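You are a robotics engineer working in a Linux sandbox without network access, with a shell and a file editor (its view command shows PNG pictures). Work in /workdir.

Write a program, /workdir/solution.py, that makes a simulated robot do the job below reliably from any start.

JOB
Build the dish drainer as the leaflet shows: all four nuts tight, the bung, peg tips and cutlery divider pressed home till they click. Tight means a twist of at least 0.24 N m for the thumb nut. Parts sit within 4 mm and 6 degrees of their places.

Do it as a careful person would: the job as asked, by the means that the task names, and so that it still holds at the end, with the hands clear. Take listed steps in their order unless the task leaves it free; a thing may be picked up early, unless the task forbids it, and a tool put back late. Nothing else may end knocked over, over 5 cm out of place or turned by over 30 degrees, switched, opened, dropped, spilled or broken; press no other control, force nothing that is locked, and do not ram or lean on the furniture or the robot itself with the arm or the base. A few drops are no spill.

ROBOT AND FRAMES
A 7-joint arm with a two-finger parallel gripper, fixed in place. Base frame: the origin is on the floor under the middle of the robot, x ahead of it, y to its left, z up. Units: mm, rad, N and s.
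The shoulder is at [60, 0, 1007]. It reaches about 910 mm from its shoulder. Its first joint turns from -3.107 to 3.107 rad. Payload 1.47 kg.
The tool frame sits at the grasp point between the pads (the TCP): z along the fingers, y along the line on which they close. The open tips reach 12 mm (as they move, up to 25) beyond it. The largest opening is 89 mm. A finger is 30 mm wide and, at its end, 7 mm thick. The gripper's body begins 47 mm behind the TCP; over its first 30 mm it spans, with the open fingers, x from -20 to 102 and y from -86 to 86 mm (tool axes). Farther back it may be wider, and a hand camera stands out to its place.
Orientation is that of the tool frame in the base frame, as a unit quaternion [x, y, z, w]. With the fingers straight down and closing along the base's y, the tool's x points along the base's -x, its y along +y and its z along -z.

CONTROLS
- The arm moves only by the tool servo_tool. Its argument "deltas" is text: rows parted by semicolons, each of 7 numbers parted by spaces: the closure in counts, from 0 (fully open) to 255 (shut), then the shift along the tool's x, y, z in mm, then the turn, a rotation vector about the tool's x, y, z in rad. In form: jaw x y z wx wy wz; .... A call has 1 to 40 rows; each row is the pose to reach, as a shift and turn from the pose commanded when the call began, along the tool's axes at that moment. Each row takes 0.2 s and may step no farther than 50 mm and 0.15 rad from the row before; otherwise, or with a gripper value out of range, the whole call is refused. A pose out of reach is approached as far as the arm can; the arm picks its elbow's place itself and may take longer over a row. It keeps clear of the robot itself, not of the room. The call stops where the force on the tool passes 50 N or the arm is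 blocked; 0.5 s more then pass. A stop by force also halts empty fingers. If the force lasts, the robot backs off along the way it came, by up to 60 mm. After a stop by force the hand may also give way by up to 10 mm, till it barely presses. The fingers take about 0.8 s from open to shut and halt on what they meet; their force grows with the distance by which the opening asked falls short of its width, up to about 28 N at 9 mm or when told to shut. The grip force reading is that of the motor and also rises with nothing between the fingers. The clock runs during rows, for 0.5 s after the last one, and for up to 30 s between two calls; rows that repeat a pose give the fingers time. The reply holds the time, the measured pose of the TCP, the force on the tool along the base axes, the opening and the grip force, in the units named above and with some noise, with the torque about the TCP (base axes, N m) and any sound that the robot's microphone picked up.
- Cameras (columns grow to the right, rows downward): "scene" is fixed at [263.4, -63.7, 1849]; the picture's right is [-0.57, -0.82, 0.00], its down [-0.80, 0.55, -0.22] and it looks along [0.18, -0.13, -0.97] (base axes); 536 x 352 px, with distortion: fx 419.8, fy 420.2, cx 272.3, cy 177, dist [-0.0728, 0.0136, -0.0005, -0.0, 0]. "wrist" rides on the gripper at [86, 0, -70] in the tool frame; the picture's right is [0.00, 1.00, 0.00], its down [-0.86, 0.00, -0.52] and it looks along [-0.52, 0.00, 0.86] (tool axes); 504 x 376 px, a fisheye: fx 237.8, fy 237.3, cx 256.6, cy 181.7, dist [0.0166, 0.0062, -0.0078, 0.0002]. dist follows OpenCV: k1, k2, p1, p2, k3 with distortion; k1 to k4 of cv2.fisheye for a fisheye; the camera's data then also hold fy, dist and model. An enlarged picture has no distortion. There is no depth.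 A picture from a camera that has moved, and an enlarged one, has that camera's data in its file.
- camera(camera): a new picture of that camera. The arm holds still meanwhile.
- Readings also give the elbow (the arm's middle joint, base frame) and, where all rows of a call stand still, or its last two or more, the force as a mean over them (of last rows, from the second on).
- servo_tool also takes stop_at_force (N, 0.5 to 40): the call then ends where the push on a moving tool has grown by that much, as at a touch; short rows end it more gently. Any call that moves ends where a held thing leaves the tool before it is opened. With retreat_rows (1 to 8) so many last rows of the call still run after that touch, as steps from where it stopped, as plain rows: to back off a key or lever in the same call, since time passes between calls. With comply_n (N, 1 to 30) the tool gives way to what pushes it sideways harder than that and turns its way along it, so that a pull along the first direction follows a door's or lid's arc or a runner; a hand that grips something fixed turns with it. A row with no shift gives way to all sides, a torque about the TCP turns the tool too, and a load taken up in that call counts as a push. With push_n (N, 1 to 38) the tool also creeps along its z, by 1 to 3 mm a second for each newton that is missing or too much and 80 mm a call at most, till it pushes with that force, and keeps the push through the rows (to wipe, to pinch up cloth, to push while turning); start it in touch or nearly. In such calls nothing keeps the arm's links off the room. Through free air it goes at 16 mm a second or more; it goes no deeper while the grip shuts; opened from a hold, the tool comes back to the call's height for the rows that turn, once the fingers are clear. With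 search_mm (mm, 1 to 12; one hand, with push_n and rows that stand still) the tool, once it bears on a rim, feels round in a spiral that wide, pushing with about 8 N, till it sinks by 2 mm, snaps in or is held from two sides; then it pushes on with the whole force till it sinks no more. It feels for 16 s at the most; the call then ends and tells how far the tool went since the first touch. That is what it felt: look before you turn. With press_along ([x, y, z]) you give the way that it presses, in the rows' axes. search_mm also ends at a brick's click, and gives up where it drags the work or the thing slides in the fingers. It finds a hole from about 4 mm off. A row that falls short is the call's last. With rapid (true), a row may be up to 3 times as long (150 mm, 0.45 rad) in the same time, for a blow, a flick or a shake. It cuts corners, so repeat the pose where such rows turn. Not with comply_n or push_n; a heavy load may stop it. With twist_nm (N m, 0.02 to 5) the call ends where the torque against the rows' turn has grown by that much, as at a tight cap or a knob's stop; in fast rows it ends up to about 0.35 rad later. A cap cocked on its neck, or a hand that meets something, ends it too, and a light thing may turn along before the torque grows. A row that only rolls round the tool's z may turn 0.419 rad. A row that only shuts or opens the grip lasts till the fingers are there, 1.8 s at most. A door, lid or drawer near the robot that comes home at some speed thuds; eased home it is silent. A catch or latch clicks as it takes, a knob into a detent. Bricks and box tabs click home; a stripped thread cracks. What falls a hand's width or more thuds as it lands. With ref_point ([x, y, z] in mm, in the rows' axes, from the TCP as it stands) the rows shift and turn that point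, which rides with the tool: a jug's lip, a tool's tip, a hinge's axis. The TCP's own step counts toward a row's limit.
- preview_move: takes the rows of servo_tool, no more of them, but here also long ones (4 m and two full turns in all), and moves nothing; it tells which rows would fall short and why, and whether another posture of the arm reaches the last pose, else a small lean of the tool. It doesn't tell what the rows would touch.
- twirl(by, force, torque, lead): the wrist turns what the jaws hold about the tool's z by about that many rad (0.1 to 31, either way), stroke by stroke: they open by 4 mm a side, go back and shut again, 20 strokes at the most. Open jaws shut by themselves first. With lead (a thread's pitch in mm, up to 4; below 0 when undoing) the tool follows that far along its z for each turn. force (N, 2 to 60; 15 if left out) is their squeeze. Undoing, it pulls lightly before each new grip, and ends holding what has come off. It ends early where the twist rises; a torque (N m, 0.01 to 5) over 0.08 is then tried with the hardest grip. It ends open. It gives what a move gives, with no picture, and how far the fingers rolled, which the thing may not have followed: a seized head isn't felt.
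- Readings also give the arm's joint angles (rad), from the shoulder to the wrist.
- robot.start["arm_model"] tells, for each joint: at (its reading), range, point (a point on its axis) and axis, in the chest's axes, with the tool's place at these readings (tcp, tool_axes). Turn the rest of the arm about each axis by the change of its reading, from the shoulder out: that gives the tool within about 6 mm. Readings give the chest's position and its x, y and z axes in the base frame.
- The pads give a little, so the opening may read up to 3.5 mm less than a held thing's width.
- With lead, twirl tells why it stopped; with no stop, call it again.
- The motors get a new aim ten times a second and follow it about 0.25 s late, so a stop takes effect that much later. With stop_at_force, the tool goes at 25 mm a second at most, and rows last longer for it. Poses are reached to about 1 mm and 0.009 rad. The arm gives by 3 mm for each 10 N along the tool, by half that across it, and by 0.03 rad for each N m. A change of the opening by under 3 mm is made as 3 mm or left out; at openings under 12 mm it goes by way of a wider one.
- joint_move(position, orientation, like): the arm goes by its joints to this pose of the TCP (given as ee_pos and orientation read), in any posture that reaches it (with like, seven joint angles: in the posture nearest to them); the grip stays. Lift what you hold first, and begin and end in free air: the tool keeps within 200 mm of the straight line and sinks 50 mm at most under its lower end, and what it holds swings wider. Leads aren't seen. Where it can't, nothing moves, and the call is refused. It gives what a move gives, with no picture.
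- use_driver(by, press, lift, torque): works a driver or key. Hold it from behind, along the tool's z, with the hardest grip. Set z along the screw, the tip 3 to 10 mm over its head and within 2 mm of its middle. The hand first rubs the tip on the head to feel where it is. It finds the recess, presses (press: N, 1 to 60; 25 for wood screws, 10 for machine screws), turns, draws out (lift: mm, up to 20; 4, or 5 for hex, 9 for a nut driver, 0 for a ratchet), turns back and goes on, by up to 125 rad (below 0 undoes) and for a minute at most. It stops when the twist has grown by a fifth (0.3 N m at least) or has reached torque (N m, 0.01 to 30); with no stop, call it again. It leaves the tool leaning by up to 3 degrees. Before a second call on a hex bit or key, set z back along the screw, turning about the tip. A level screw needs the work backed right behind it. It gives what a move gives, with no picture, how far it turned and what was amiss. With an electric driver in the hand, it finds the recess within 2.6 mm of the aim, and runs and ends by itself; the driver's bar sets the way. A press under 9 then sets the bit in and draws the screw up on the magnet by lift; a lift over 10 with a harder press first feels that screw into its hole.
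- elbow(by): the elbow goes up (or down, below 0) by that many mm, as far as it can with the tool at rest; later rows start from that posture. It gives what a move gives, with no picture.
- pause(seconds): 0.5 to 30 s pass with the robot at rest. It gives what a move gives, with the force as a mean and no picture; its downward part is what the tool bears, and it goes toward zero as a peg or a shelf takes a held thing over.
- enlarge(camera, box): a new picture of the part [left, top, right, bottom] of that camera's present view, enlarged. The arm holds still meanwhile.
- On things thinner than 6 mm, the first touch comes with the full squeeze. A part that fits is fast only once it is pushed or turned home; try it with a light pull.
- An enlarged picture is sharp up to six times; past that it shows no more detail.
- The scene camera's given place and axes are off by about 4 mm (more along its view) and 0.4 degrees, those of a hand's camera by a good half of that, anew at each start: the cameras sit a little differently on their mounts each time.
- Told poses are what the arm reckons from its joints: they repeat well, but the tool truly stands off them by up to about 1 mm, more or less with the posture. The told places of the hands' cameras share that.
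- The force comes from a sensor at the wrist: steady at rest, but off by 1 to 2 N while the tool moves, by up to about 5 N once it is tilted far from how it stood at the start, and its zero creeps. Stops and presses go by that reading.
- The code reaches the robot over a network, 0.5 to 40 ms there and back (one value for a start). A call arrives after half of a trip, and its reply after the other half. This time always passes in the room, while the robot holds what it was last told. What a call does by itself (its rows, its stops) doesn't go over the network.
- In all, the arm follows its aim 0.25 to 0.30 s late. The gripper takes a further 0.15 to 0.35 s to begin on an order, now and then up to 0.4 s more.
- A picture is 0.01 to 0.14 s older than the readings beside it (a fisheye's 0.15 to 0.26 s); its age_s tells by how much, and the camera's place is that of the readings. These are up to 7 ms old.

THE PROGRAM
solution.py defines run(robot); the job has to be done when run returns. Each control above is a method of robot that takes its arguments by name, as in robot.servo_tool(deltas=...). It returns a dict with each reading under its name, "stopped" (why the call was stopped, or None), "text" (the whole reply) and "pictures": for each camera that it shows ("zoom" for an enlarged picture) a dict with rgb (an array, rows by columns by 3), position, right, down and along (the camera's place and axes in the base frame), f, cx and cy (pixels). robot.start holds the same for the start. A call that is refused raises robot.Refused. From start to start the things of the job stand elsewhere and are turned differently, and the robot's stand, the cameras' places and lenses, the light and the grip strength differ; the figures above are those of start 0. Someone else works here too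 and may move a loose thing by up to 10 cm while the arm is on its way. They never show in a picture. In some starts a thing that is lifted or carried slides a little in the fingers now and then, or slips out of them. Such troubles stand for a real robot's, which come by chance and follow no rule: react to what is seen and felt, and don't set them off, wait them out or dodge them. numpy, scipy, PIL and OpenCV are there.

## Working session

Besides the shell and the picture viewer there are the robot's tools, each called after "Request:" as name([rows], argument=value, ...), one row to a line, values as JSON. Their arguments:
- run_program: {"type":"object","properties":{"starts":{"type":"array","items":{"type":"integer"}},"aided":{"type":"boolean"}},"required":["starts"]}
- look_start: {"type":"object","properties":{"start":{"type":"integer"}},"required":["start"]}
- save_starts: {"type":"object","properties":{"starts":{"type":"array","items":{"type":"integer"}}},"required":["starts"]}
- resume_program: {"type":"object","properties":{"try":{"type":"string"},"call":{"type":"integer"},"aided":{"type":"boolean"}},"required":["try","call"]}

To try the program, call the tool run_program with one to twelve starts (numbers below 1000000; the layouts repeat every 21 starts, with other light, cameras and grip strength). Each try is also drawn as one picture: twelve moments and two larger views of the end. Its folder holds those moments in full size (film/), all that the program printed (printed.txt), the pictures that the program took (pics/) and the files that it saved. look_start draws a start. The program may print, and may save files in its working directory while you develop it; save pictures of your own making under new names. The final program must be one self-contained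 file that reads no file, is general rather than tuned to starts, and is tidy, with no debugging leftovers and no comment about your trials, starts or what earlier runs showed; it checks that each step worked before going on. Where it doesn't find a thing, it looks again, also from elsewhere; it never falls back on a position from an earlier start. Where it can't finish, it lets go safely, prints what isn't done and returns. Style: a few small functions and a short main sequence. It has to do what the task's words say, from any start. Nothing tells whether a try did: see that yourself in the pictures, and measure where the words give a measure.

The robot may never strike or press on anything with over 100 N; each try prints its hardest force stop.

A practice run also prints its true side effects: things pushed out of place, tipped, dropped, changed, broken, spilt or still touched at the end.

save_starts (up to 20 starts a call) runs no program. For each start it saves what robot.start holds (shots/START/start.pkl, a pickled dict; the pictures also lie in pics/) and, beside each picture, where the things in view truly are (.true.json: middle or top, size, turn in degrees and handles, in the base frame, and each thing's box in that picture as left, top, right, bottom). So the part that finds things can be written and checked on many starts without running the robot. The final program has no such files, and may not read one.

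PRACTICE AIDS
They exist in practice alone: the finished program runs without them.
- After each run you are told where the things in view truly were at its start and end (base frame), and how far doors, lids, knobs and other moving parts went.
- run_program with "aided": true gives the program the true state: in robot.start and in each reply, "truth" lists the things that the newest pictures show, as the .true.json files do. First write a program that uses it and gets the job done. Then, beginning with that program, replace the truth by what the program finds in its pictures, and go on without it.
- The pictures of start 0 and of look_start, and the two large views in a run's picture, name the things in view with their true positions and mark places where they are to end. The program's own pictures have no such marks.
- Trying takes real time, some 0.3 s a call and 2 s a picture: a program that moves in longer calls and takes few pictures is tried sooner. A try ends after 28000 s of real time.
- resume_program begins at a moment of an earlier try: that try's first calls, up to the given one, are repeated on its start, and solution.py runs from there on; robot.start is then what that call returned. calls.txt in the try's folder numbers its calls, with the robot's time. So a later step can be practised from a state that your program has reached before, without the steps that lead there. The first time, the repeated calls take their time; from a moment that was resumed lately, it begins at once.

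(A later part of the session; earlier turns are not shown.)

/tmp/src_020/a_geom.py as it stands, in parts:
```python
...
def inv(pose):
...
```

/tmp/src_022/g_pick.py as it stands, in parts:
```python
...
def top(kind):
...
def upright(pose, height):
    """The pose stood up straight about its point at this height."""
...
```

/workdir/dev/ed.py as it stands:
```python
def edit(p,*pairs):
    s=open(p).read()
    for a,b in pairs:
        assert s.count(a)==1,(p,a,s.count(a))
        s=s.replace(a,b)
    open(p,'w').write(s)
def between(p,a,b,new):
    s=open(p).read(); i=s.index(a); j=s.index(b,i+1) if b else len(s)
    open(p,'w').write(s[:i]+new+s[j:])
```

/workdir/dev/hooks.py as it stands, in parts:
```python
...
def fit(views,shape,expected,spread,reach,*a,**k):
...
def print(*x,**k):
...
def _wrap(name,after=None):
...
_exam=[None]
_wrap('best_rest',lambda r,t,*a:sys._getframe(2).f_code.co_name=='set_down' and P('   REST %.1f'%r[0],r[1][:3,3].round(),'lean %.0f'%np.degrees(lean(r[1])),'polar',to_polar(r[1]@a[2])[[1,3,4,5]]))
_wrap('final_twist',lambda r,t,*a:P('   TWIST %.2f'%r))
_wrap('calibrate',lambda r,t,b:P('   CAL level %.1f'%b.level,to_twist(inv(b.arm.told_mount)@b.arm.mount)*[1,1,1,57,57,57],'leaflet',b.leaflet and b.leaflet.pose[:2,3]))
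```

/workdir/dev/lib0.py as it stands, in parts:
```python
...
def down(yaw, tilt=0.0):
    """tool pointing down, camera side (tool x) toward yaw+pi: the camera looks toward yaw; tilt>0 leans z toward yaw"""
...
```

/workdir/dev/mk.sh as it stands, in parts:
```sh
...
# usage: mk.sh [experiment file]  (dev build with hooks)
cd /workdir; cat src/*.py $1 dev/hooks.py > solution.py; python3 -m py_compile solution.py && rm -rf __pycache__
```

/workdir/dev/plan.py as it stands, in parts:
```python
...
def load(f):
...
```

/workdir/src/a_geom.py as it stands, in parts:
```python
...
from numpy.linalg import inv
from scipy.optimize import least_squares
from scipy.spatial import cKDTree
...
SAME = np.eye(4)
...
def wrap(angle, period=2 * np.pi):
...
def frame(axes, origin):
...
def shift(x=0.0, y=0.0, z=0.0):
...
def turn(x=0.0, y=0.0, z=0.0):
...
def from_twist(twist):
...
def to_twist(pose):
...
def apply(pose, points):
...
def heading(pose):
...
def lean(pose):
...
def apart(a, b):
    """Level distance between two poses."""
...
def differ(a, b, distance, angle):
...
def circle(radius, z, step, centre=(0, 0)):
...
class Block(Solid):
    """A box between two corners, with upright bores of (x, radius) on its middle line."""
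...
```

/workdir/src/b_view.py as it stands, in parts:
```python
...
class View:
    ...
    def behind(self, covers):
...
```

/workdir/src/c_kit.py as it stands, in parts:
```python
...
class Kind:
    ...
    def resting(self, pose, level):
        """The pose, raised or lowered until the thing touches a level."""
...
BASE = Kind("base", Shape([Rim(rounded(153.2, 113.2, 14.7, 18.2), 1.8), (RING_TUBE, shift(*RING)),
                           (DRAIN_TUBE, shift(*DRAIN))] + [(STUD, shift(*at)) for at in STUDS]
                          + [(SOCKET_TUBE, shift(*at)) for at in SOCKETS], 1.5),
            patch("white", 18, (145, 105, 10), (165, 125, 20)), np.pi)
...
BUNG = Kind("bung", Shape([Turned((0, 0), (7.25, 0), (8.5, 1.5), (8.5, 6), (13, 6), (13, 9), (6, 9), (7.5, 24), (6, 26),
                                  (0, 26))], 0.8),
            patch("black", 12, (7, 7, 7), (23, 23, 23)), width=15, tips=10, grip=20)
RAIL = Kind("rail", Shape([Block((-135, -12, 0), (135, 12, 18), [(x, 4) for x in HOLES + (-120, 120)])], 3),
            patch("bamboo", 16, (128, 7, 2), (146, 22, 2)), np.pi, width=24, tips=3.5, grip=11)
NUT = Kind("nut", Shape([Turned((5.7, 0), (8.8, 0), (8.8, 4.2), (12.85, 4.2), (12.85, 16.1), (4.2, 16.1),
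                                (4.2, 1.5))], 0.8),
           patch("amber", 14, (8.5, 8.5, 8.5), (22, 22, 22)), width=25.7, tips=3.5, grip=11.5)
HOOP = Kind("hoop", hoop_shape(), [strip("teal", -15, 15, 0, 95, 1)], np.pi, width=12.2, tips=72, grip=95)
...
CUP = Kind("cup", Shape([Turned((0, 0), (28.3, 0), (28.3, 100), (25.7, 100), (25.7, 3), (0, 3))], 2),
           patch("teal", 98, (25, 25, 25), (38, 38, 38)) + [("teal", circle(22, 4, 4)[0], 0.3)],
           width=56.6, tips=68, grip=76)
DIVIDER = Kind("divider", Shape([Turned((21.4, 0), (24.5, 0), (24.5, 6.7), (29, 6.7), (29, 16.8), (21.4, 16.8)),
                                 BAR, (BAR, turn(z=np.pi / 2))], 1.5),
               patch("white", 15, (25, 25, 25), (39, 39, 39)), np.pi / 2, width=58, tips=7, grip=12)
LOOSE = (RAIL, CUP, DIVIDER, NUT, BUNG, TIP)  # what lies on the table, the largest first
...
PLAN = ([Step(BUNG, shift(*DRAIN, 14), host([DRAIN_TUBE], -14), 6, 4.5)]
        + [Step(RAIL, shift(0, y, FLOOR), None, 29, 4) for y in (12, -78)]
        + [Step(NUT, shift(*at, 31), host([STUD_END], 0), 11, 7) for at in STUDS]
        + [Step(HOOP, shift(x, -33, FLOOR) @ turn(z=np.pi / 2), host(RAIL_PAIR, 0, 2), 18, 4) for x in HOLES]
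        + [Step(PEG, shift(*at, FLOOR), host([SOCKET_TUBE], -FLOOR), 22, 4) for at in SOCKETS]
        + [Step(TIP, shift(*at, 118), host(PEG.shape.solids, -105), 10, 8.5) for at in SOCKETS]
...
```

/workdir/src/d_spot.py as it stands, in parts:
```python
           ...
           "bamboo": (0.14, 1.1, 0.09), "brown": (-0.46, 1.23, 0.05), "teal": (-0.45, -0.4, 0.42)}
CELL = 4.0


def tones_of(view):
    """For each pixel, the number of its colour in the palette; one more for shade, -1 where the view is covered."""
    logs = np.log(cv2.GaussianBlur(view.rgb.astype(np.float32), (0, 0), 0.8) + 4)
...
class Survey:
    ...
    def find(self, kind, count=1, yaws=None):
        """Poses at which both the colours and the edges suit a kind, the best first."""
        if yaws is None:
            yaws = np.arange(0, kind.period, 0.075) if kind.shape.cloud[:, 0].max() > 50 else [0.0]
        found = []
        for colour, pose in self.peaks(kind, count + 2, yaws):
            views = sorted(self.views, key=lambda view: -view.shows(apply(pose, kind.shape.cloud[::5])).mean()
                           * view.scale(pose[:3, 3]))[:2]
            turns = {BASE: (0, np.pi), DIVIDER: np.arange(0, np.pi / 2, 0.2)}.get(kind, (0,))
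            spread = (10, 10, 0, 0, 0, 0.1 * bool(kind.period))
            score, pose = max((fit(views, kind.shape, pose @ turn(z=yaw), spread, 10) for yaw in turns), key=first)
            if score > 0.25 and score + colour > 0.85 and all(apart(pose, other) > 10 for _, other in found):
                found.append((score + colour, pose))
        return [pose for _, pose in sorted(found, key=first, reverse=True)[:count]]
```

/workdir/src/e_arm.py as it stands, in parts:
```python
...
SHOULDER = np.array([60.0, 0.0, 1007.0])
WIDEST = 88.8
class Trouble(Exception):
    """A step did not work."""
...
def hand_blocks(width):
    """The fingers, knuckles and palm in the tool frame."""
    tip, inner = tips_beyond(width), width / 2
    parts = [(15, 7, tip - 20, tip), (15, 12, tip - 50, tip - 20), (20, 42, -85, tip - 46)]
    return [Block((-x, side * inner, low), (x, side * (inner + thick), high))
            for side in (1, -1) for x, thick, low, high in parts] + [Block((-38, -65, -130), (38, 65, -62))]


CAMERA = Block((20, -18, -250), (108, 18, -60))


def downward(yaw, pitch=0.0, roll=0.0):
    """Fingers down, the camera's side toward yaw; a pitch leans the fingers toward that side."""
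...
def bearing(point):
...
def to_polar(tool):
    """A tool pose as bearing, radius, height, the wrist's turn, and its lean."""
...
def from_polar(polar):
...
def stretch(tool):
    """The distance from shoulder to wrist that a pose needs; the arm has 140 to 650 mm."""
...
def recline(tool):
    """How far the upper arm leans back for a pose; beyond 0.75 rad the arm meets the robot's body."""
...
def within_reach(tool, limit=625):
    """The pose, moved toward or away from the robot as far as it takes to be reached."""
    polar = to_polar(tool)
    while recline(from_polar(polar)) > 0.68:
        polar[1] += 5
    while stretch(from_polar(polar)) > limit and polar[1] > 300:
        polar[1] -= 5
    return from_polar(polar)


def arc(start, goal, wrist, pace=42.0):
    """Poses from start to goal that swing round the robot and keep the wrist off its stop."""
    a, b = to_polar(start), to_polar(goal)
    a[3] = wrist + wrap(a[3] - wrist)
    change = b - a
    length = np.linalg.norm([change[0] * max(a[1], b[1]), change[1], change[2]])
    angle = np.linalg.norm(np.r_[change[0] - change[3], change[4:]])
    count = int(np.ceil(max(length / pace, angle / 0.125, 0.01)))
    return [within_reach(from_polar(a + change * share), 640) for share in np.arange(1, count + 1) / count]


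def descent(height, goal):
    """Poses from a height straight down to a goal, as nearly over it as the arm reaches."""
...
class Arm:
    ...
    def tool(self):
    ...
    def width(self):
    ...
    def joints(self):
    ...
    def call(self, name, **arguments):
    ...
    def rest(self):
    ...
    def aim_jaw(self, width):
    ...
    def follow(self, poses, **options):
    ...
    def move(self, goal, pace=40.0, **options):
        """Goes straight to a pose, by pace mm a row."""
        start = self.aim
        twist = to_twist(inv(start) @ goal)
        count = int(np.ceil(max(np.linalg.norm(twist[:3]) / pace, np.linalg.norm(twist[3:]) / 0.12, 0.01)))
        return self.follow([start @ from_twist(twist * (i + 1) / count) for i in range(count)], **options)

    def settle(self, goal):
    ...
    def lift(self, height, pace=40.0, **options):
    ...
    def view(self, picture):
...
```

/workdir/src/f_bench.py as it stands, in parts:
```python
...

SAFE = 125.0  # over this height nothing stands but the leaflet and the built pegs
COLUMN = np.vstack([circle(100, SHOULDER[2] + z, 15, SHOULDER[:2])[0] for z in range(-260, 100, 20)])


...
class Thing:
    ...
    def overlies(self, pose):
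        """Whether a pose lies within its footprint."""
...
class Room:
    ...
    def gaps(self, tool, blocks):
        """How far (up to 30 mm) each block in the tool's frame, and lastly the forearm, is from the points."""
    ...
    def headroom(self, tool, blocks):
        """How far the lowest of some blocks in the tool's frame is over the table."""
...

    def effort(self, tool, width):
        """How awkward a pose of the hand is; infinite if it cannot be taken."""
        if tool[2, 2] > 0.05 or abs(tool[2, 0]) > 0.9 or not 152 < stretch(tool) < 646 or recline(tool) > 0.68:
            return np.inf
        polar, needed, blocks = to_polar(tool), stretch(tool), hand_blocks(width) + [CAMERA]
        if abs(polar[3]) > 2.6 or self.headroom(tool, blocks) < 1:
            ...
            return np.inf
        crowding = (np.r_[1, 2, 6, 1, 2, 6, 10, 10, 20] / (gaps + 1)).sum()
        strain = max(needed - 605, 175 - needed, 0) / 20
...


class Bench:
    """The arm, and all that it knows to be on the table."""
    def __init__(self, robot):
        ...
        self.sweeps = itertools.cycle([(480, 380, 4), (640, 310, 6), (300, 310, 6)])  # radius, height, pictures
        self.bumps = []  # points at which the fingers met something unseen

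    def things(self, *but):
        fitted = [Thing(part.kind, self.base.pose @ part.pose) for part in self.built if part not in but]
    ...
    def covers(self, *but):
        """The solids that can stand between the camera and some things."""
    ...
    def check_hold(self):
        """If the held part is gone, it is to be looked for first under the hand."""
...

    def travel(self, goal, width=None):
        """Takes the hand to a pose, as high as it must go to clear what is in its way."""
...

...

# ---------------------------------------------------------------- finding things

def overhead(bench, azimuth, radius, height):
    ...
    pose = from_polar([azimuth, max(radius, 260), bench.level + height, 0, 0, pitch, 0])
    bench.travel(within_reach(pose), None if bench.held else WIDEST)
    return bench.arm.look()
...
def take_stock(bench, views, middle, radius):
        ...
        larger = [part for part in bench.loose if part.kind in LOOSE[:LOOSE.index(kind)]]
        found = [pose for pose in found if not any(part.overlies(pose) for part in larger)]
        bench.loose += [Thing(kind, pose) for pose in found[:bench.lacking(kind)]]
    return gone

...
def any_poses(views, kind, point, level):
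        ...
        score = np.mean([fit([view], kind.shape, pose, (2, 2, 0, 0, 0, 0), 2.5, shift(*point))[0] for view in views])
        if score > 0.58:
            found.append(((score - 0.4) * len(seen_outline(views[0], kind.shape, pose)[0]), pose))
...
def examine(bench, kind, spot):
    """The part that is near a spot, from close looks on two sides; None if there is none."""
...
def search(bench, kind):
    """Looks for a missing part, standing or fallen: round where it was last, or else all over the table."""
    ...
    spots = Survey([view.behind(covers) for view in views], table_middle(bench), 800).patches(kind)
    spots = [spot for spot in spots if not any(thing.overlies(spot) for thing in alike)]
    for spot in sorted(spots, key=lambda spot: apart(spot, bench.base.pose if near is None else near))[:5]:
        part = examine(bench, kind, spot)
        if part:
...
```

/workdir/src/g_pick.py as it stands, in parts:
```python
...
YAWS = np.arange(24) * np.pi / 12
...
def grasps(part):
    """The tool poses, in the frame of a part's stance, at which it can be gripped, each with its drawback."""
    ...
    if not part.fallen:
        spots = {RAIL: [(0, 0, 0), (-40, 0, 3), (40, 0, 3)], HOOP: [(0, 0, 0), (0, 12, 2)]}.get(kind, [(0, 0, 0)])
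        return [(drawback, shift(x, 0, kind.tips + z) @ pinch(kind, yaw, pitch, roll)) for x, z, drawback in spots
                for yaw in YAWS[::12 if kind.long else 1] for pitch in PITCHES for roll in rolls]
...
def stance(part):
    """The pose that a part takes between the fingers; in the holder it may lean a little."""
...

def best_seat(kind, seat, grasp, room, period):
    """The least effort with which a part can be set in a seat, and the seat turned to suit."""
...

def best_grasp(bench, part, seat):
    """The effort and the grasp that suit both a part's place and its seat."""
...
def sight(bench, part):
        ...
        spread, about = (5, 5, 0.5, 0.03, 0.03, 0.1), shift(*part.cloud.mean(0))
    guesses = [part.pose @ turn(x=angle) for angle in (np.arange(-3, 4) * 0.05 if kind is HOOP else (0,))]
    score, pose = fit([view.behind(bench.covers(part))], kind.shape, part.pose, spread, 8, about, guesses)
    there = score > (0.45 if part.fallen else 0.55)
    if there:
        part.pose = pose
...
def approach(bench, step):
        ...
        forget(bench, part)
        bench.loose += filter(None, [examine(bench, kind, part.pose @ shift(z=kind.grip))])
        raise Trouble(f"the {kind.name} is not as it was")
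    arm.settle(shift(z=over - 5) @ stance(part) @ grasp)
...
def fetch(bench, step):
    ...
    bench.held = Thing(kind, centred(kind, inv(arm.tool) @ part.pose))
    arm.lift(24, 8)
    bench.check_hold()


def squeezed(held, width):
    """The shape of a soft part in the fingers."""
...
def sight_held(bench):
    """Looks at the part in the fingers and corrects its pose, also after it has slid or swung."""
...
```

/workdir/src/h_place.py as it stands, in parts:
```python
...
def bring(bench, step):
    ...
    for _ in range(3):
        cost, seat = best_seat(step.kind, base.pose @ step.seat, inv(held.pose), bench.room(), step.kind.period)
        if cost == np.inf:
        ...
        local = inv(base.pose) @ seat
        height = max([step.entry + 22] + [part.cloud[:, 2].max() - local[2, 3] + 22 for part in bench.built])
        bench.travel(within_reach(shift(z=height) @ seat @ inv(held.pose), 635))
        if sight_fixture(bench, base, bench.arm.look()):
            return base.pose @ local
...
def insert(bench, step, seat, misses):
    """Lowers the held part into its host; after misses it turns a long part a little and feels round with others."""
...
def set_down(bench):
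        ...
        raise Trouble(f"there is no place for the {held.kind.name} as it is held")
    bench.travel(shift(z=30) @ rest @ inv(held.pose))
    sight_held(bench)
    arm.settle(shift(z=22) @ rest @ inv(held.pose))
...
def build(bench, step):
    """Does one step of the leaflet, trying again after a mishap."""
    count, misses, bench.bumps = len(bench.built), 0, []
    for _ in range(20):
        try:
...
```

View /tmp/a.png

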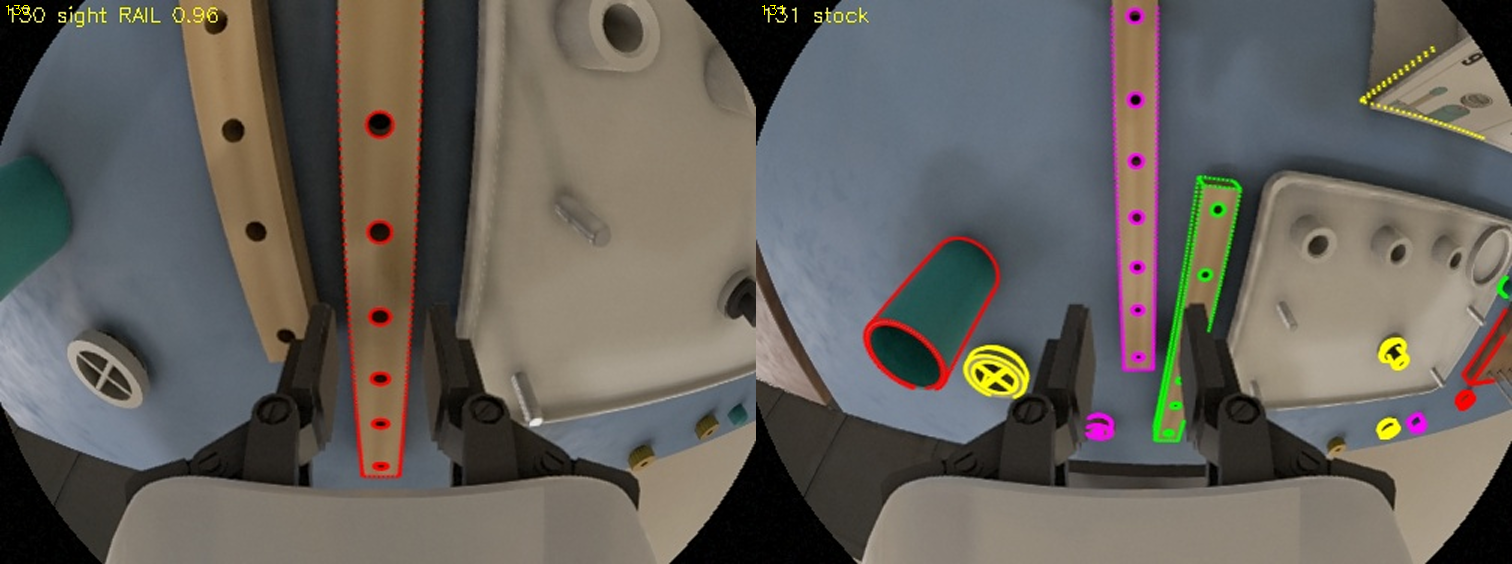

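```bash
cd /workdir; ls runs/027_start55/pics | head -5; ls runs/027_start55/film; python3 - <<'E'
import cv2,numpy as np,glob,re
f=[l for l in open('runs/027_start55/out.txt') if 'sight_held NUT' in l][0]; n=int(re.search(r'NUT \[(\d+)',f)[1])
import pickle
d=pickle.load(open('runs/027_start55/fits/%03d.pkl'%n,'rb')); a=d[0][0]['rgb']
f=[l for l in open('runs/027_start55/out.txt') if 'sight CUP' in l][0]; n=int(re.search(r'CUP \[(\d+)',f)[1])
b=pickle.load(open('runs/027_start55/fits/%03d.pkl'%n,'rb'))[0][0]['rgb']
c=cv2.imread('start0/pics/000_wrist.png')[190:340,60:210,::-1]
g=lambda im:cv2.resize((255*np.clip(im/140.,0,1)**0.6).astype(np.uint8)[:,:,::-1],(520,520),interpolation=cv2.INTER_CUBIC)
cv2.imwrite('/tmp/a.png',np.hstack([g(a),g(b),g(c)]))
E
```

```text
000_scene.json
000_scene.png
000_wrist.json
000_wrist.png
004_wrist.json
00_0s.png
01_50s.png
02_89s.png
03_127s.png
04_179s.png
05_251s.png
06_347s.png
07_476s.png
08_657s.png
09_770s.png
10_899s.png
11_1047s.png
```

View /tmp/a.png

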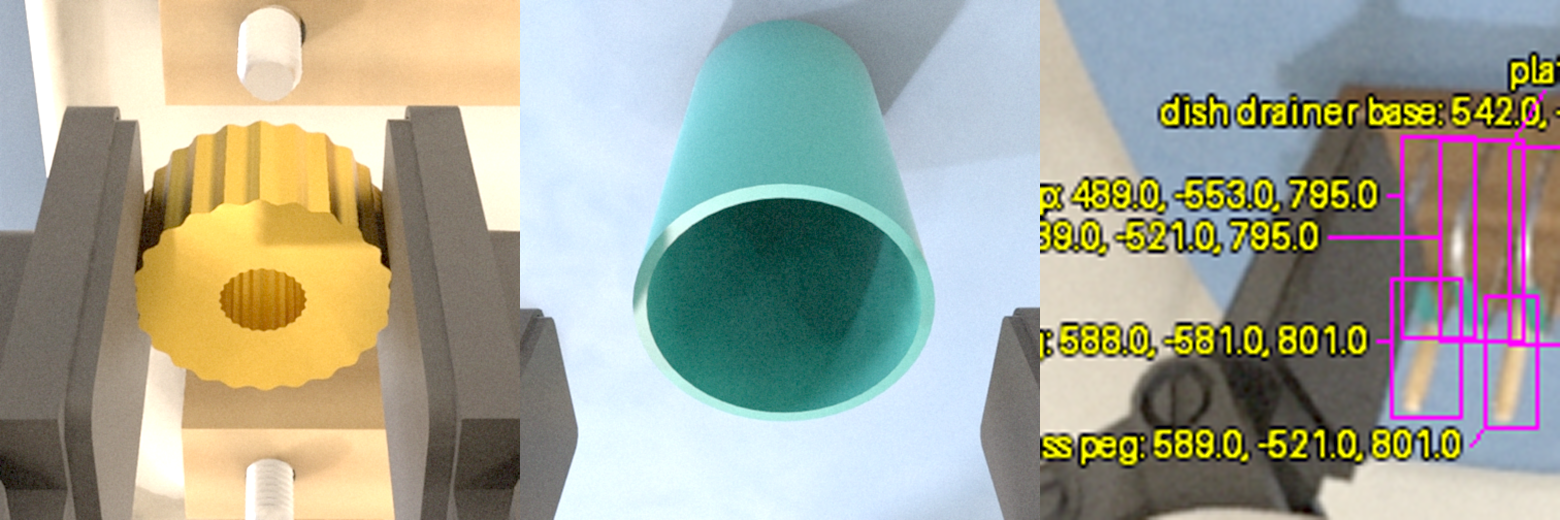

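```bash
cd /workdir; cp -r src /tmp/src_027; python3 - <<'E'
import sys; sys.path.insert(0,'dev')
from ed import edit, between
edit('src/e_arm.py',
('''    parts = [(15, 7, tip - 20, tip), (15, 12, tip - 50, tip - 20), (20, 42, -85, tip - 46)]''',
 '''    parts = [(15, 7, tip - 50, tip), (10, 14, tip - 50, tip - 8), (20, 42, -85, tip - 46)]'''),
('''CAMERA = Block((20, -18, -250), (108, 18, -60))
''','''CAMERA, FLANGE = Block((20, -18, -250), (108, 18, -60)), Block((-45, -45, -290), (45, 45, -130))
'''),
('''    while recline(from_polar(polar)) > 0.68:
''','''    while recline(from_polar(polar)) > 0.68 or stretch(from_polar(polar)) < 153:
'''),
('''def arc(start, goal, wrist, pace=42.0):
    """Poses from start to goal that swing round the robot and keep the wrist off its stop."""
    a, b = to_polar(start), to_polar(goal)
    a[3] = wrist + wrap(a[3] - wrist)
    change = b - a
    length = np.linalg.norm([change[0] * max(a[1], b[1]), change[1], change[2]])
    angle = np.linalg.norm(np.r_[change[0] - change[3], change[4:]])
    count = int(np.ceil(max(length / pace, angle / 0.125, 0.01)))
    return [within_reach(from_polar(a + change * share), 640) for share in np.arange(1, count + 1) / count]
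''','''def polar_change(start, goal, wrist):
    """Where a move begins, and its change, which keeps the wrist off its stop."""
    begin = to_polar(start)
    begin[3] = wrist + wrap(begin[3] - wrist)
    return begin, to_polar(goal) - begin


def arc(start, goal, wrist, pace=42.0):
    """Poses from start to goal that swing round the robot."""
    begin, change = polar_change(start, goal, wrist)
    length = np.linalg.norm([change[0] * (begin[1] + max(change[1], 0)), change[1], change[2]])
    angle = np.linalg.norm(np.r_[change[0] - change[3], change[4:]])
    count = int(np.ceil(max(length / pace, angle / 0.125, 0.01)))
    return [within_reach(from_polar(begin + change * share), 640) for share in np.arange(1, count + 1) / count]


def route(start, corners, goal, wrist, pace):
    """Poses from start to goal that pass over some corners."""
    begin, change = polar_change(start, goal, wrist)
    path = np.array([start[:3, 3], *corners, goal[:3, 3]])[:, :2]
    run = np.r_[0, np.cumsum(np.linalg.norm(np.diff(path, axis=0), axis=1) + 0.01)]
    poses = []
    for share in np.linspace(0, 1, 2 + int((run[-1] + 100 * np.linalg.norm(change[3:])) / pace)):
        place = shift(*(np.interp(share * run[-1], run, column) for column in path.T))
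        poses.append(from_polar(np.r_[bearing(place[:3, 3]), apart(place, shift(*SHOULDER)),
                                      (begin + change * share)[2:]]))
    return poses


def straight(start, goal, pace):
    """Poses that lead straight from start to goal, by pace mm at most."""
    twist = to_twist(inv(start) @ goal)
    count = int(np.ceil(max(np.linalg.norm(twist[:3]) / pace, np.linalg.norm(twist[3:]) / 0.12, 0.01)))
    return [start @ from_twist(twist * (i + 1) / count) for i in range(count)]
'''),
('''        """Goes straight to a pose, by pace mm a row."""
        start = self.aim
        twist = to_twist(inv(start) @ goal)
        count = int(np.ceil(max(np.linalg.norm(twist[:3]) / pace, np.linalg.norm(twist[3:]) / 0.12, 0.01)))
        return self.follow([start @ from_twist(twist * (i + 1) / count) for i in range(count)], **options)
''','''        return self.follow(straight(self.aim, goal, pace), **options)
'''))
edit('src/f_bench.py',
('''SAFE = 125.0  # over this height nothing stands but the leaflet and the built pegs
''','''SAFE = 125.0  # over this height nothing stands but the leaflet and the built pegs
LOW = 26.0  # at this height a part is carried over the bare table
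'''),
('''    def effort(self, tool, width):''','''    def rise(self, pose, blocks, margin):
        """How far a pose must go up for some blocks in its frame to pass over everything; below 0 if it may sink."""
        points = self.tree.data
        near = apply(inv(pose), points[np.linalg.norm(points[:, :2] - pose[:2, 3], axis=1) < 240])
        corners = np.array([(block.low - margin, block.high + margin) for block in blocks])
        rises = (near - corners[:, :, None]) / (pose[2, :3] + 1e-9)
        enter, leave = rises.min(1).max(2), rises.max(1).min(2)
        return leave[enter < leave].max(initial=LOW - self.headroom(pose, blocks))

    def effort(self, tool, width):'''),
('''        self.bumps = []  # points at which the fingers met something unseen
''','''        self.bumps = []  # points at which the fingers met something unseen
        self.doubted = []  # parts that a close look did not confirm
'''))
between('src/f_bench.py','    def travel(self, goal, width=None):','# ---------------------------------------------------------------- finding things','''    def arrive(self, goal, done):
        """Checks the hold and the hand's place after a long move, and keeps the elbow up."""
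        arm = self.arm
        if not done:
            arm.rest()
        self.check_hold()
        if not done and differ(goal, arm.tool, 4, 0.03):
            raise Trouble("the arm did not get to its goal")
        if 0.6 < abs(arm.joints[2]) < 1.5:
            arm.call("elbow", by=200)

    def travel(self, goal, width=None):
        """Takes the hand to a pose; if it is empty, high over what is in its way, and opened to a width."""
        if self.held:
            return self.carry(goal)
        arm, room = self.arm, self.room()
        start, blocks = arm.aim, hand_blocks(max(width or 0, arm.width)) + [CAMERA]
        for height in np.arange(self.level + SAFE + 25, self.level + 460, 20):
            a, b = (within_reach(shift(z=max(height - pose[2, 3], 0)) @ pose, 635) for pose in (start, goal))
            across = arc(a, b, arm.joints[6])
            if all(room.headroom(pose, blocks) > SAFE - 2 and room.gaps(pose, blocks).min() > 24
                   for pose in [a] + across):
                break
        done = a[2, 3] < start[2, 3] + 1 or arm.move(a)
        if done and width is not None:
            arm.aim_jaw(width)
        self.arrive(goal, done and arm.follow(across + descent(b[2, 3], goal)))

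    def low_way(self, room, corners, goal, pace):
        """Poses that take the held part past some corners and over a goal, no higher than it must go."""
        arm, held = self.arm, self.held
        hand, cloud = hand_blocks(arm.width) + [CAMERA, FLANGE], held.kind.shape.cloud
        box, margin = [Block(cloud.min(0), cloud.max(0))], {HOOP: 28, RAIL: 16}.get(held.kind, 12)

        def cleared(tool):
            return shift(z=max(room.rise(tool, hand, 12), room.rise(tool @ held.pose, box, margin))) @ tool

        poses = [cleared(within_reach(cleared(pose), 640))
                 for pose in route(arm.aim, corners, goal, arm.joints[6], pace)]
        heights = maximum_filter1d([pose[2, 3] for pose in poses], 3)
        heights = np.minimum(np.maximum.accumulate(heights), np.maximum.accumulate(heights[::-1])[::-1])
        heights[-1] = max(heights[-1], goal[2, 3])
        return [arm.aim] + [within_reach(shift(z=z - pose[2, 3]) @ pose, 643) for z, pose in zip(heights, poses)]

    def carry(self, goal):
        """Takes the held part over a goal, round the base rather than high over it, so that it cannot fall far."""
        room, base = self.room(), self.base.pose
        front, depth = 175 * np.sign(apply(inv(base), SHOULDER)[1]), (inv(base) @ goal)[1, 3]
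        rounds = [apply(base, [(-x, front, 0), (x, front, 0), (x, depth, 0)]) for x in (-215, 215)]
        detours = [corners[i:j] for corners in rounds for i, j in itertools.combinations(range(4), 2)]

        def risk(corners):
            places = np.array([(tool @ self.held.pose)[:3, 3] for tool in self.low_way(room, corners, goal, 45)])
            falls = (places[1:, 2] + places[:-1, 2]) / 2 - self.level
            return np.linalg.norm(np.diff(places, axis=0), axis=1) @ (1 + (falls / 30) ** 2)

        way = self.low_way(room, min([[]] + detours * int(apart(self.arm.aim, goal) > 60), key=risk), goal, 20)
        self.arrive(way[-1], self.arm.follow([pose for a, b in zip(way, way[1:]) for pose in straight(a, b, 22)]))

    def unwind(self):
        """Brings the upper arm back in line with the hand, high over the table, if it has drifted round."""
        arm = self.arm
        if abs(arm.joints[2]) < 0.8:
            return
        azimuth, wrist = np.clip(to_polar(arm.aim)[[0, 3]], -2, 2)
        goal = from_polar([azimuth, 460, self.level + 310, wrist, 0, 0, 0])
        try:
            self.travel(goal)
        except Trouble:
            if arm.tool[2, 3] < self.level + 250:
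                raise
        arm.call("joint_move", position=goal[:3, 3].tolist(), like=[azimuth, -0.07, 0, 1.88, 0, 1.33, wrist],
                 orientation=Rotation.from_matrix(goal[:3, :3]).as_quat().tolist())


''')
edit('src/f_bench.py',
('''    bench.travel(within_reach(pose), None if bench.held else WIDEST)''','''    bench.travel(within_reach(pose), WIDEST)'''),
('''        found = [pose for pose in found if not any(part.overlies(pose) for part in larger)]
''','''        found = [pose for pose in found if not any(part.overlies(pose) for part in larger)
                 and all(apart(pose, part.pose) > 16 for part in bench.doubted if part.kind is kind)]
'''),
('''    spots = [spot for spot in spots if not any(thing.overlies(spot) for thing in alike)]
''','''    spots = [spot for spot in spots if not any(thing.overlies(spot) for thing in alike)
             and abs(bearing(spot[:3, 3])) < 1.9 and apart(spot, shift(*SHOULDER)) < 950]
'''),
('''        if score > 0.58:''','''        if score > (0.72 if kind is RAIL else 0.58):'''))
edit('src/a_geom.py',('''from scipy.optimize''','''from scipy.ndimage import maximum_filter1d
from scipy.optimize'''))
edit('src/d_spot.py',
('''            turns = {BASE: (0, np.pi), DIVIDER: np.arange(0, np.pi / 2, 0.2)}.get(kind, (0,))
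''',''),
('''            score, pose = max((fit(views, kind.shape, pose @ turn(z=yaw), spread, 10) for yaw in turns), key=first)
''','''            score, pose = max((fit(views, kind.shape, pose @ other, spread, 10)
                               for other in LOOKALIKES.get(kind, [SAME])), key=first)
'''),
('''CELL = 4.0
''','''CELL = 4.0
# Poses of a thing that only its edges tell apart.
LOOKALIKES = {BASE: [SAME, turn(z=np.pi)], RAIL: [shift(x) for x in (-36, 0, 36)],
              HOOP: [turn(x=0.05 * k) for k in range(-3, 4)], DIVIDER: [turn(z=0.2 * k) for k in range(-3, 5)]}
'''))
edit('src/g_pick.py',
('''        spots = {RAIL: [(0, 0, 0), (-40, 0, 3), (40, 0, 3)], HOOP: [(0, 0, 0), (0, 12, 2)]}.get(kind, [(0, 0, 0)])
''','''        spots = {RAIL: [(x, 0, (x / 22) ** 2) for x in range(-108, 109, 36)],
                 HOOP: [(0, 0, 0), (0, 12, 2)]}.get(kind, [(0, 0, 0)])
'''),
('''    guesses = [part.pose @ turn(x=angle) for angle in (np.arange(-3, 4) * 0.05 if kind is HOOP else (0,))]
    score, pose = fit([view.behind(bench.covers(part))], kind.shape, part.pose, spread, 8, about, guesses)
    there = score > (0.45 if part.fallen else 0.55)
''','''    guesses = [part.pose @ other for other in LOOKALIKES.get(kind, [SAME])]
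    reach = 13 if kind in LOOSE else 8
    score, pose = fit([view.behind(bench.covers(part))], kind.shape, part.pose, spread, reach, about, guesses)
    there = score > (0.45 if part.fallen else 0.55) and apart(pose @ kind.middle, part.pose @ kind.middle) < 20
'''),
('''        bench.loose += filter(None, [examine(bench, kind, part.pose @ shift(z=kind.grip))])
''','''        bench.doubted.append(part)
'''),
('''    arm.lift(24, 8)
    bench.check_hold()
''','''    arm.lift(24, 8)
    bench.check_hold()
    if part.fallen or kind is RAIL:
        sight_held(bench)
'''))
edit('src/h_place.py',
('''        height = max([step.entry + 22] + [part.cloud[:, 2].max() - local[2, 3] + 22 for part in bench.built])
        bench.travel(within_reach(shift(z=height) @ seat @ inv(held.pose), 635))
''','''        bench.carry(shift(z=step.entry + 22) @ seat @ inv(held.pose))
'''),
('''    bench.travel(shift(z=30) @ rest @ inv(held.pose))
''','''    bench.carry(shift(z=LOW) @ rest @ inv(held.pose))
'''),
('''    count, misses, bench.bumps = len(bench.built), 0, []
''','''    count, misses, bench.bumps, bench.doubted = len(bench.built), 0, [], []
'''))
E
cat dev/plan.py; cat dev/st.py; cat dev/x2.py dev/x_common.py
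```

```text
# offline planning of all steps from the first saved state of some runs
exec(open('/workdir/dev/base.py').read())
K={v.name:v for v in list(globals().values()) if isinstance(v,Kind)}
def load(f):
    d=pickle.load(open(f,'rb')); b=Bench.__new__(Bench); T=lambda t:t and Thing(K[t[0]],t[1])
    b.level=d['level']; b.base,b.holder,b.leaflet,b.held=T(d['base']),T(d['holder']),T(d['leaflet']),None; b.loose=[T(t) for t in d['loose']]; b.built=[T(t) for t in d['built']]; b.bumps=[]; b.places=[]; return b
def plan(s):
    f=sorted(glob.glob(f'/workdir/runs/{s}/state_*.pkl'),key=lambda n:int(n.split('_')[-1][:-4]))[0]; b=load(f); o=[]
    for step in PLAN:
        parts=[p for p in b.loose if p.kind is step.kind]
        if not parts: o.append(step.kind.name+'?'); continue
        cost,g,part=min((best_grasp(b,p,b.base.pose@step.seat)+(p,) for p in parts),key=first)
        if g is None: o.append(step.kind.name+'INF')
        else:
            po=to_polar(g@SAME) ; pit=to_twist(inv(downward(heading(g)))@g)[3:]
            x=''+(' p%.2f'%pit[1] if abs(pit[1])>0.05 else '')+(' r%.2f'%pit[0] if abs(pit[0])>0.05 else '')+(' high' if step.kind is HOOP and g[2,3]>104 else '')+(' off' if step.kind is RAIL and abs(g[0,3])>30 else '')
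            rc=recline(stance(part)@g); x+=(' REC%.2f'%rc if rc>0.5 else '')
            if x or cost>8: o.append('%s %.0f%s'%(step.kind.name,cost,x))
        b.loose.remove(part); b.built.append(Thing(step.kind,step.seat))
    return s+': '+'; '.join(o)
if __name__=='__main__':
    from multiprocessing import Pool
    for l in Pool(2).imap(plan,[s for s in sys.argv[1:] if glob.glob(f"/workdir/runs/{s}/state_*.pkl")]): print(l,flush=True)
from base import *
class FakeArm: pass
def load_state(path):
    d=pickle.load(open(path,'rb')); K={v.name:v for v in list(globals().values()) if isinstance(v,Kind)}
    T=lambda t:t and Thing(K[t[0]],t[1])
    b=Bench.__new__(Bench); b.level=d['level']; b.base,b.holder,b.leaflet,b.held=T(d['base']),T(d['holder']),T(d['leaflet']),None
    b.loose=[T(t) for t in d['loose']]; b.built=[T(t) for t in d['built']]; b.bumps=[]; b.origin=None; b.d=d
    return b
def states(run): return sorted(glob.glob('/workdir/runs/%s/state_*.pkl'%run),key=lambda f:int(f.split('_')[-1][:-4]))

# ---- experiment: drop each part once on its way
import zlib
_bring0=bring; _dropped=set(); _rng=[None]
STEPS=[0,1,2,3,4,7,8,9,12,13,15,16,18,19]
def bring(bench,step):
    i=PLAN.index(step)
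    if i not in _dropped and i not in (2,):
        _dropped.add(i); arm=bench.arm; r=_rng[0]
        seat=best_seat(step.kind,bench.base.pose@step.seat,inv(bench.held.pose),bench.room(),step.kind.period)[1]
        goal=within_reach(shift(z=150)@seat@inv(bench.held.pose),635); f=r.uniform(-0.6,0.8); h=SAFE+(20 if i>3 else 0)
        if f<0: arm.move(within_reach(shift(z=r.uniform(20,h-24))@arm.aim,635))
        else:
            arm.move(within_reach(shift(z=h-24)@arm.aim,635)); poses=arc(arm.aim,frame(goal[:3,:3],np.r_[goal[:2,3],arm.aim[2,3]]),arm.joints[6]); arm.follow(poses[:1+int(f*len(poses))])
        P('DROP',step.kind.name,(arm.tool@bench.held.pose)[:3,3].round())
        arm.aim_jaw(arm.width+5); arm.rows([np.r_[r.uniform(-5,5,2),0,0,0,0]*k for k in (1,2,3)]); arm.grip(0)
        if arm.width>step.kind.width-6: P('NOT DROPPED')
        bench.check_hold()
    return _bring0(bench,step)
_secure0=secure
def secure(bench,part,heard):
    if part.kind is NUT:
        part.pose=shift(z=6)@part.pose; return step_back(bench.arm,NUT)
    return _secure0(bench,part,heard)
_build0=build
def run(robot):
    bench=Bench(robot); _rng[0]=np.random.default_rng(zlib.crc32(robot.start['pictures']['wrist']['rgb'].tobytes()))
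    prepare(bench); failed=0
    for i in STEPS:
        step=PLAN[i]
        try: build(bench,step); P('DONE',step.kind.name)
        except Trouble as t:
            P('FAILED',step.kind.name,t); failed+=1
            if bench.held: bench.held=None; bench.arm.grip(60)
            bench.built.append(Thing(step.kind,step.seat))
            if failed>2: break
def TRUTH(b,name):
    P('truth',[(t.get('centre'),t.get('yaw'),t.get('tilt')) for t in b.arm.now.get('truth',[]) if name in t['name']])
ENTRY={BUNG:4,RAIL:29,NUT:11,HOOP:18,PEG:22,TIP:10,CUP:9,DIVIDER:6.7}
def _host(kind,seat):
    down=shift(z=-seat[2,3])
    if kind is BUNG: return Shape([(tube(8.7,10.3,15,20),down)],0.8)
    if kind is RAIL: return Shape([(STUD,down@shift(x)) for x in(-120,120)],0.8)
    if kind is NUT: return Shape([(STUD,down)],0.5)
    if kind is HOOP: return Shape([(Block((-30,-12,13),(30,12,31),[(0,4)]),down@shift(x)@turn(z=np.pi/2)) for x in(-45,45)],2)
    if kind is PEG: return Shape([(tube(7.3,8.9,13,35),down)],0.8)
    if kind is TIP: return Shape([(Turned((0,85),(7,85),(7,105),(5,105),(5,113.5),(3.7,115),(0,115)),down@shift(z=13))],0.5)
    if kind is CUP: return Shape([(tube(29.3,31.4,33.5,22),down)],1.5)
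    if kind is DIVIDER: return Shape([(Turned((25.7,60),(28.3,60),(28.3,100),(25.7,100)),down@shift(z=13))],1.5)
def sight_seat(b,local):
    arm,kind=b.arm,b.held.kind
    sight_base(b); pose=b.base.pose@local; host=_host(kind,local)
    if kind is RAIL: return pose
    v=arm.zoom(apply(pose,host.cloud),6).behind(Thing(kind,arm.tool@b.held.pose).solids)
    score,found=fit([v],host,pose,(3,3,0,0,0,0.01*(kind is HOOP)),5 if kind is TIP else 2.5)
    return found if score>0.35 else pose
def hover(b,seat):
    arm,kind=b.arm,b.held.kind
    pts=np.r_[b.obstacles(),COLUMN]
    local=inv(b.base.pose)@best_seat(kind,b.base.pose@seat,inv(b.held.pose),pts)[1]
    b.travel(shift(z=ENTRY[kind]+18)@b.base.pose@local@inv(b.held.pose)); sight_held(b); pose=sight_seat(b,local)
    goal=lambda z,x=0,y=0:pose@shift(x,y,z)@inv(b.held.pose)
    arm.move(goal(ENTRY[kind]+4)); state(b,pose,'hover')
    return local,pose,goal
def state(b,pose,tag):
    e=to_twist(inv(pose)@b.arm.tool@b.held.pose); P(tag,'part in seat frame',e[:3],np.degrees(e[3:])); return e[2]
def drop(b,local):
    arm=b.arm; k=b.held.kind; arm.grip(k.width+7); arm.lift(k.shape.cloud[:,2].max()-k.tips+25,15); b.built.append(Thing(k,local)); b.held=None
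    p=b.fitted()[-1]; v=arm.look() if k is RAIL else arm.zoom(p.cloud); SNAP(v)
    fit([v],k.shape,p.pose,(.3,.3,5,.03,.03,.02),3)
def nearest(b,kind): return min((t for t in b.loose if t.kind is kind),key=lambda t:apart(t.pose,b.base.pose))
def rescan(b,part):
    p=part.pose[:3,3]; v=overhead(b,bearing(p),min(apart(part.pose,shift(*SHOULDER))-110,560),260)
    S=Survey([v.behind([s for t in b.things() if t not in b.loose for s in t.solids])],p,200); f=S.find(part.kind,4); P('rescan',part.kind.name,[q[:3,3] for q in f]); SNAP(v,[(part.kind.shape,q) for q in f])
    if f: part.pose=min(f,key=lambda q:apart(q,part.pose))
def simple(b,kind,seat,press=0,scan=True):
    arm=b.arm; part=nearest(b,kind)
    if scan and kind in LOOSE: rescan(b,part)
    pick(b,part,b.base.pose@seat); sight_held(b)
    local,pose,goal=hover(b,seat); SAVE(b,kind.name+' hover')
    arm.move(goal(-3),1.5,stop_at_force=6); z=state(b,pose,'touch')
    if z>ENTRY[kind]/2 and kind in(RAIL,HOOP,PEG,CUP):
        arm.rows([np.zeros(6)]*3,push_n=10,search_mm=4); z=state(b,pose,'searched')
    if press:
        arm.move(goal(-15),1.5,stop_at_force=press); state(b,pose,'pressed')
    return local,pose,goal
```

```bash
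cd /workdir; python3 - <<'E'
import sys; sys.path.insert(0,'dev')
from ed import edit, between
between('src/g_pick.py','def best_seat(','def best_grasp(','''def best_seat(kind, seat, room, period, *holds):
    """The least effort with which a part can be held in a seat by some grasps, and the seat turned to suit."""
    seats = [frame(turn(z=yaw)[:3, :3] @ seat[:3, :3], seat[:3, 3]) for yaw in YAWS[::int(period / 0.26) or 1]]
    return min(((sum(room.effort(seat @ grasp, kind.width + 7) for grasp in holds), seat) for seat in seats), key=first)


def lies(kind, grasp):
    """How a held part may be put down, with the drawbacks: upright, tilted and left to settle, on its side if it
    is upside down, or just as it hangs."""
    across = turn(z=np.pi / 2 - np.arctan2(grasp[1, 1], grasp[0, 1]))
    tilts = [(10, 0.3)] * int(kind.top < 30) + [(30, np.pi / 2)] * int(grasp[2, 2] > 0.3)
    return ([(drawback, turn(y=way * tilt) @ across) for drawback, tilt in tilts for way in (1, -1) if not kind.long]
            + [(0, SAME), (100, frame((downward(0) @ inv(grasp))[:3, :3], 0))])


def free_places(bench, kind):
    """The handiest places in which parts have stood and one of this kind may be put down."""
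    suited = LOOSE if kind in LOOSE and not kind.long else (kind, RAIL)
    places = [place for place in bench.places if place.kind in suited]
    return sorted(places, key=lambda place: abs(apart(place.pose, shift(*SHOULDER)) - 450))[:6]


def best_rest(bench, kind, grasp, room):
    """The least effort with which a part can be put down, and its pose there. One that is left lying is turned
    so that it can be taken again from the side of its top."""
    options = [(np.inf, None)]
    for place, (drawback, lie) in itertools.product(free_places(bench, kind), lies(kind, grasp)):
        rest, in_holder = kind.resting(upright(place.pose, 0) @ lie, place.pose[2, 3]), place.kind not in LOOSE
        gap = max(2 - room.headroom(rest @ grasp, hand_blocks(kind.width + 7)), 0)  # the fingers are down first
        if gap > 12 or (in_holder and lie is not SAME):
            continue
        holds = [grasp]
        if lean(rest) > 0.35 and not kind.long:
            later = [hold for _, hold in grasps(Thing(kind, shift(z=-gap) @ rest, fallen=True))]
            holds.append(min(later, key=lambda hold: abs(hold[2, 2] + 0.78)))
        cost, rest = best_seat(kind, shift(z=gap) @ rest, room, np.pi * kind.long, *holds)
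        points = apply(rest, kind.shape.cloud)
        if room.tree.query(points[points[:, 2] > bench.level + 30 * in_holder - 1])[0].min() > 6:
            topples = kind is HOOP and not in_holder and lie is SAME
            options.append((cost + drawback + 2 * gap + 150 * topples, shift(z=-gap) @ rest))
    return min(options, key=first)


def onward(bench, part, seat, grasp, room):
    """The least effort with which a part goes on from a grasp; a fallen one may be put down once more."""
    direct = best_seat(part.kind, seat, room, part.kind.period, grasp)[0]
    return min(direct, 30 + best_rest(bench, part.kind, grasp, room)[0]) if part.fallen and direct > 30 else direct


''')
edit('src/h_place.py',('''best_seat(step.kind, base.pose @ step.seat, inv(held.pose), bench.room(), step.kind.period)''','''best_seat(step.kind, base.pose @ step.seat, bench.room(), step.kind.period, inv(held.pose))'''))
edit('dev/hooks.py',("sys._getframe(2).f_code.co_name=='set_down' and P(","sys._getframe(2).f_code.co_name=='set_down' and r[1] is not None and P("),
("_wrap('final_twist'","""_low=Bench.low_way
def _low_way(b,room,corners,goal,pace):
    way=_low(b,room,corners,goal,pace)
    if pace<30:
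        z=np.array([(t@b.held.pose)[2,3]-b.level for t in way]); P('   WAY',b.held.kind.name,'corners',len(corners),'n',len(way),'z',z[::max(1,len(z)//10)].round().astype(int).tolist(),int(z[-1]))
    return way
Bench.low_way=_low_way
_wrap('final_twist'"""))
E
sed -n 1,200p src/g_pick.py | grep -n 'later = ' ; cat dev/base.py | head -20; cat > dev/ways.py <<'E'
# offline: plan every step from the first saved state and draw the carry routes
exec(open('/workdir/dev/plan.py').read().split("def plan(")[0])
import time
class FakeArm:
    def follow(s,poses): s.poses=poses; return True
def plan(s):
    f=sorted(glob.glob(f'/workdir/runs/{s}/state_*.pkl'),key=lambda n:int(n.split('_')[-1][:-4]))[0]; b=load(f); o=[]
    im=np.full((1500,1000,3),255,np.uint8); px=lambda p:(int(p[0]),int(750-p[1]))
    for t in b.things():
        for p in t.cloud[::2]: cv2.circle(im,px(p),1,(170,170,170),-1)
    b.arm=a=FakeArm(); b.arrive=lambda *x:None; T=0
    for step in PLAN:
        parts=[p for p in b.loose if p.kind is step.kind]; k=step.kind
        if not parts: o.append(k.name+'?'); continue
        cost,g,part=min((best_grasp(b,p,b.base.pose@step.seat)+(p,) for p in parts),key=first)
        b.loose.remove(part)
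        if g is None: o.append(k.name+'INF')
        else:
            a.aim=a.tool=shift(z=24)@stance(part)@g; a.width=k.width; a.joints=[0]*6+[to_polar(a.aim)[3]]; b.held=Thing(k,inv(g))
            seat=best_seat(k,b.base.pose@step.seat,b.room(),k.period,g)[1]; t=time.process_time()
            b.carry(shift(z=step.entry+22)@seat@g); T+=time.process_time()-t
            room=b.room(); cl=k.shape.cloud
            gap=min(min(room.gaps(p,hand_blocks(k.width)+[CAMERA]).min(),room.tree.query(apply(p@inv(g),cl))[0].min()) for p in a.poses[4:] or a.poses)
            P=np.array([(p@inv(g))[:3,3] for p in a.poses]); z=P[:,2]-b.level; st=[stretch(p) for p in a.poses]; wr=max(abs(to_polar(p)[3]) for p in a.poses)
            for p,q,h in zip(P,P[1:],z): cv2.line(im,px(p),px(q),(0,160,0) if h<42 else (0,160,255) if h<75 else (0,0,255),2)
            pit=to_twist(inv(downward(heading(g)))@g)[3:]
            x=(' c%.0f'%cost if cost>12 else '')+(' off' if k is RAIL and abs(g[0,3])>30 else '')+(' GAP%.0f'%gap if gap<8 else '')+(' ST%.0f-%.0f'%(min(st),max(st)) if min(st)<152 or max(st)>646 else '')+(' W%.1f'%wr if wr>2.65 else '')+(' Z%.0f'%z.max() if z.max()>(165 if k not in (BUNG,RAIL,NUT,CUP) else 75) else '')
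            if x: o.append(k.name+x)
            b.held=None
        b.built.append(Thing(k,step.seat))
    cv2.circle(im,px(SHOULDER),55,(0,0,0),2); cv2.imwrite('/tmp/way_%s.png'%s,im)
    return s+' %.0fs: '%T+'; '.join(o)
if __name__=='__main__':
    from multiprocessing import Pool
    for l in Pool(2).imap(plan,[s for s in sys.argv[1:] if glob.glob(f"/workdir/runs/{s}/state_*.pkl")]): print(l,flush=True)
E
sed -i 's/np.r_\[1, 2, 6, 1, 2, 6, 10, 10, 20\]/np.r_[1, 2, 6, 1, 2, 6, 10, 10, 20]/' src/f_bench.py; dev/mk.sh; cd dev; time python3 ways.py 027_start46 027_start57 027_start60 027_start59; python3 tile.py /tmp/a.png 4 0.48 /tmp/way_027_start{46,57,60,59}.png
```

```text
72:            later = [hold for _, hold in grasps(Thing(kind, shift(z=-gap) @ rest, fallen=True))]
93:    best, later = (np.inf, None), {}
import pickle,sys,glob,json,time
for _f in sorted(glob.glob('/workdir/src/*.py')): exec(compile(open(_f).read(),_f,'exec'))
sys.path.insert(0,'/workdir/dev')
from ltile import tile,getpic
np.set_printoptions(precision=2,suppress=True,linewidth=170)
def overlay(view,items,sc=1,gam=0.7,text=''):
    im=(255*(view.rgb[:,:,::-1]/255.)**gam).astype(np.uint8)
    im=cv2.resize(im,None,fx=sc,fy=sc,interpolation=cv2.INTER_CUBIC)
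    for k,(sh,po) in enumerate(items):
        p,w,_=seen_outline(view,sh,po)
        for u in (view.project(apply(po,p))+.5)*sc-.5:
            cv2.circle(im,(int(u[0]*16),int(u[1]*16)),8,[(0,0,255),(0,255,255),(255,0,255),(0,255,0)][k%4],-1,cv2.LINE_AA,4)
    cv2.putText(im,text,(3,14),0,0.45,(0,255,255),1)
    return im
def loadfit(path,dc=0):
    vs,name,expected,pose,last=pickle.load(open(path,'rb')); tool=frame(Rotation.from_quat(last['orientation']).as_matrix(),last['ee_pos']); out=[]
    for d in vs:
        v=View(dict(rgb=d['rgb'],f=1,cx=0,cy=0),d['pose'],[(b,tool) for b in hand_blocks(last['grip_width'])]); v.focal,v.centre,v.lens=d['focal'],d['centre']+(dc if d['lens'] is not None else 0),d['lens']; out.append(v)
    return out,globals().get(name),expected,pose,tool
def residuals(v,shape,pose,span=3):
027_start46 47s: rail Z142
027_start57 47s: 
027_start60 39s: 
027_start59 41s: nut?; tip c16 GAP-2
real	2m18.663s
user	4m30.061s
sys	0m1.601s
```

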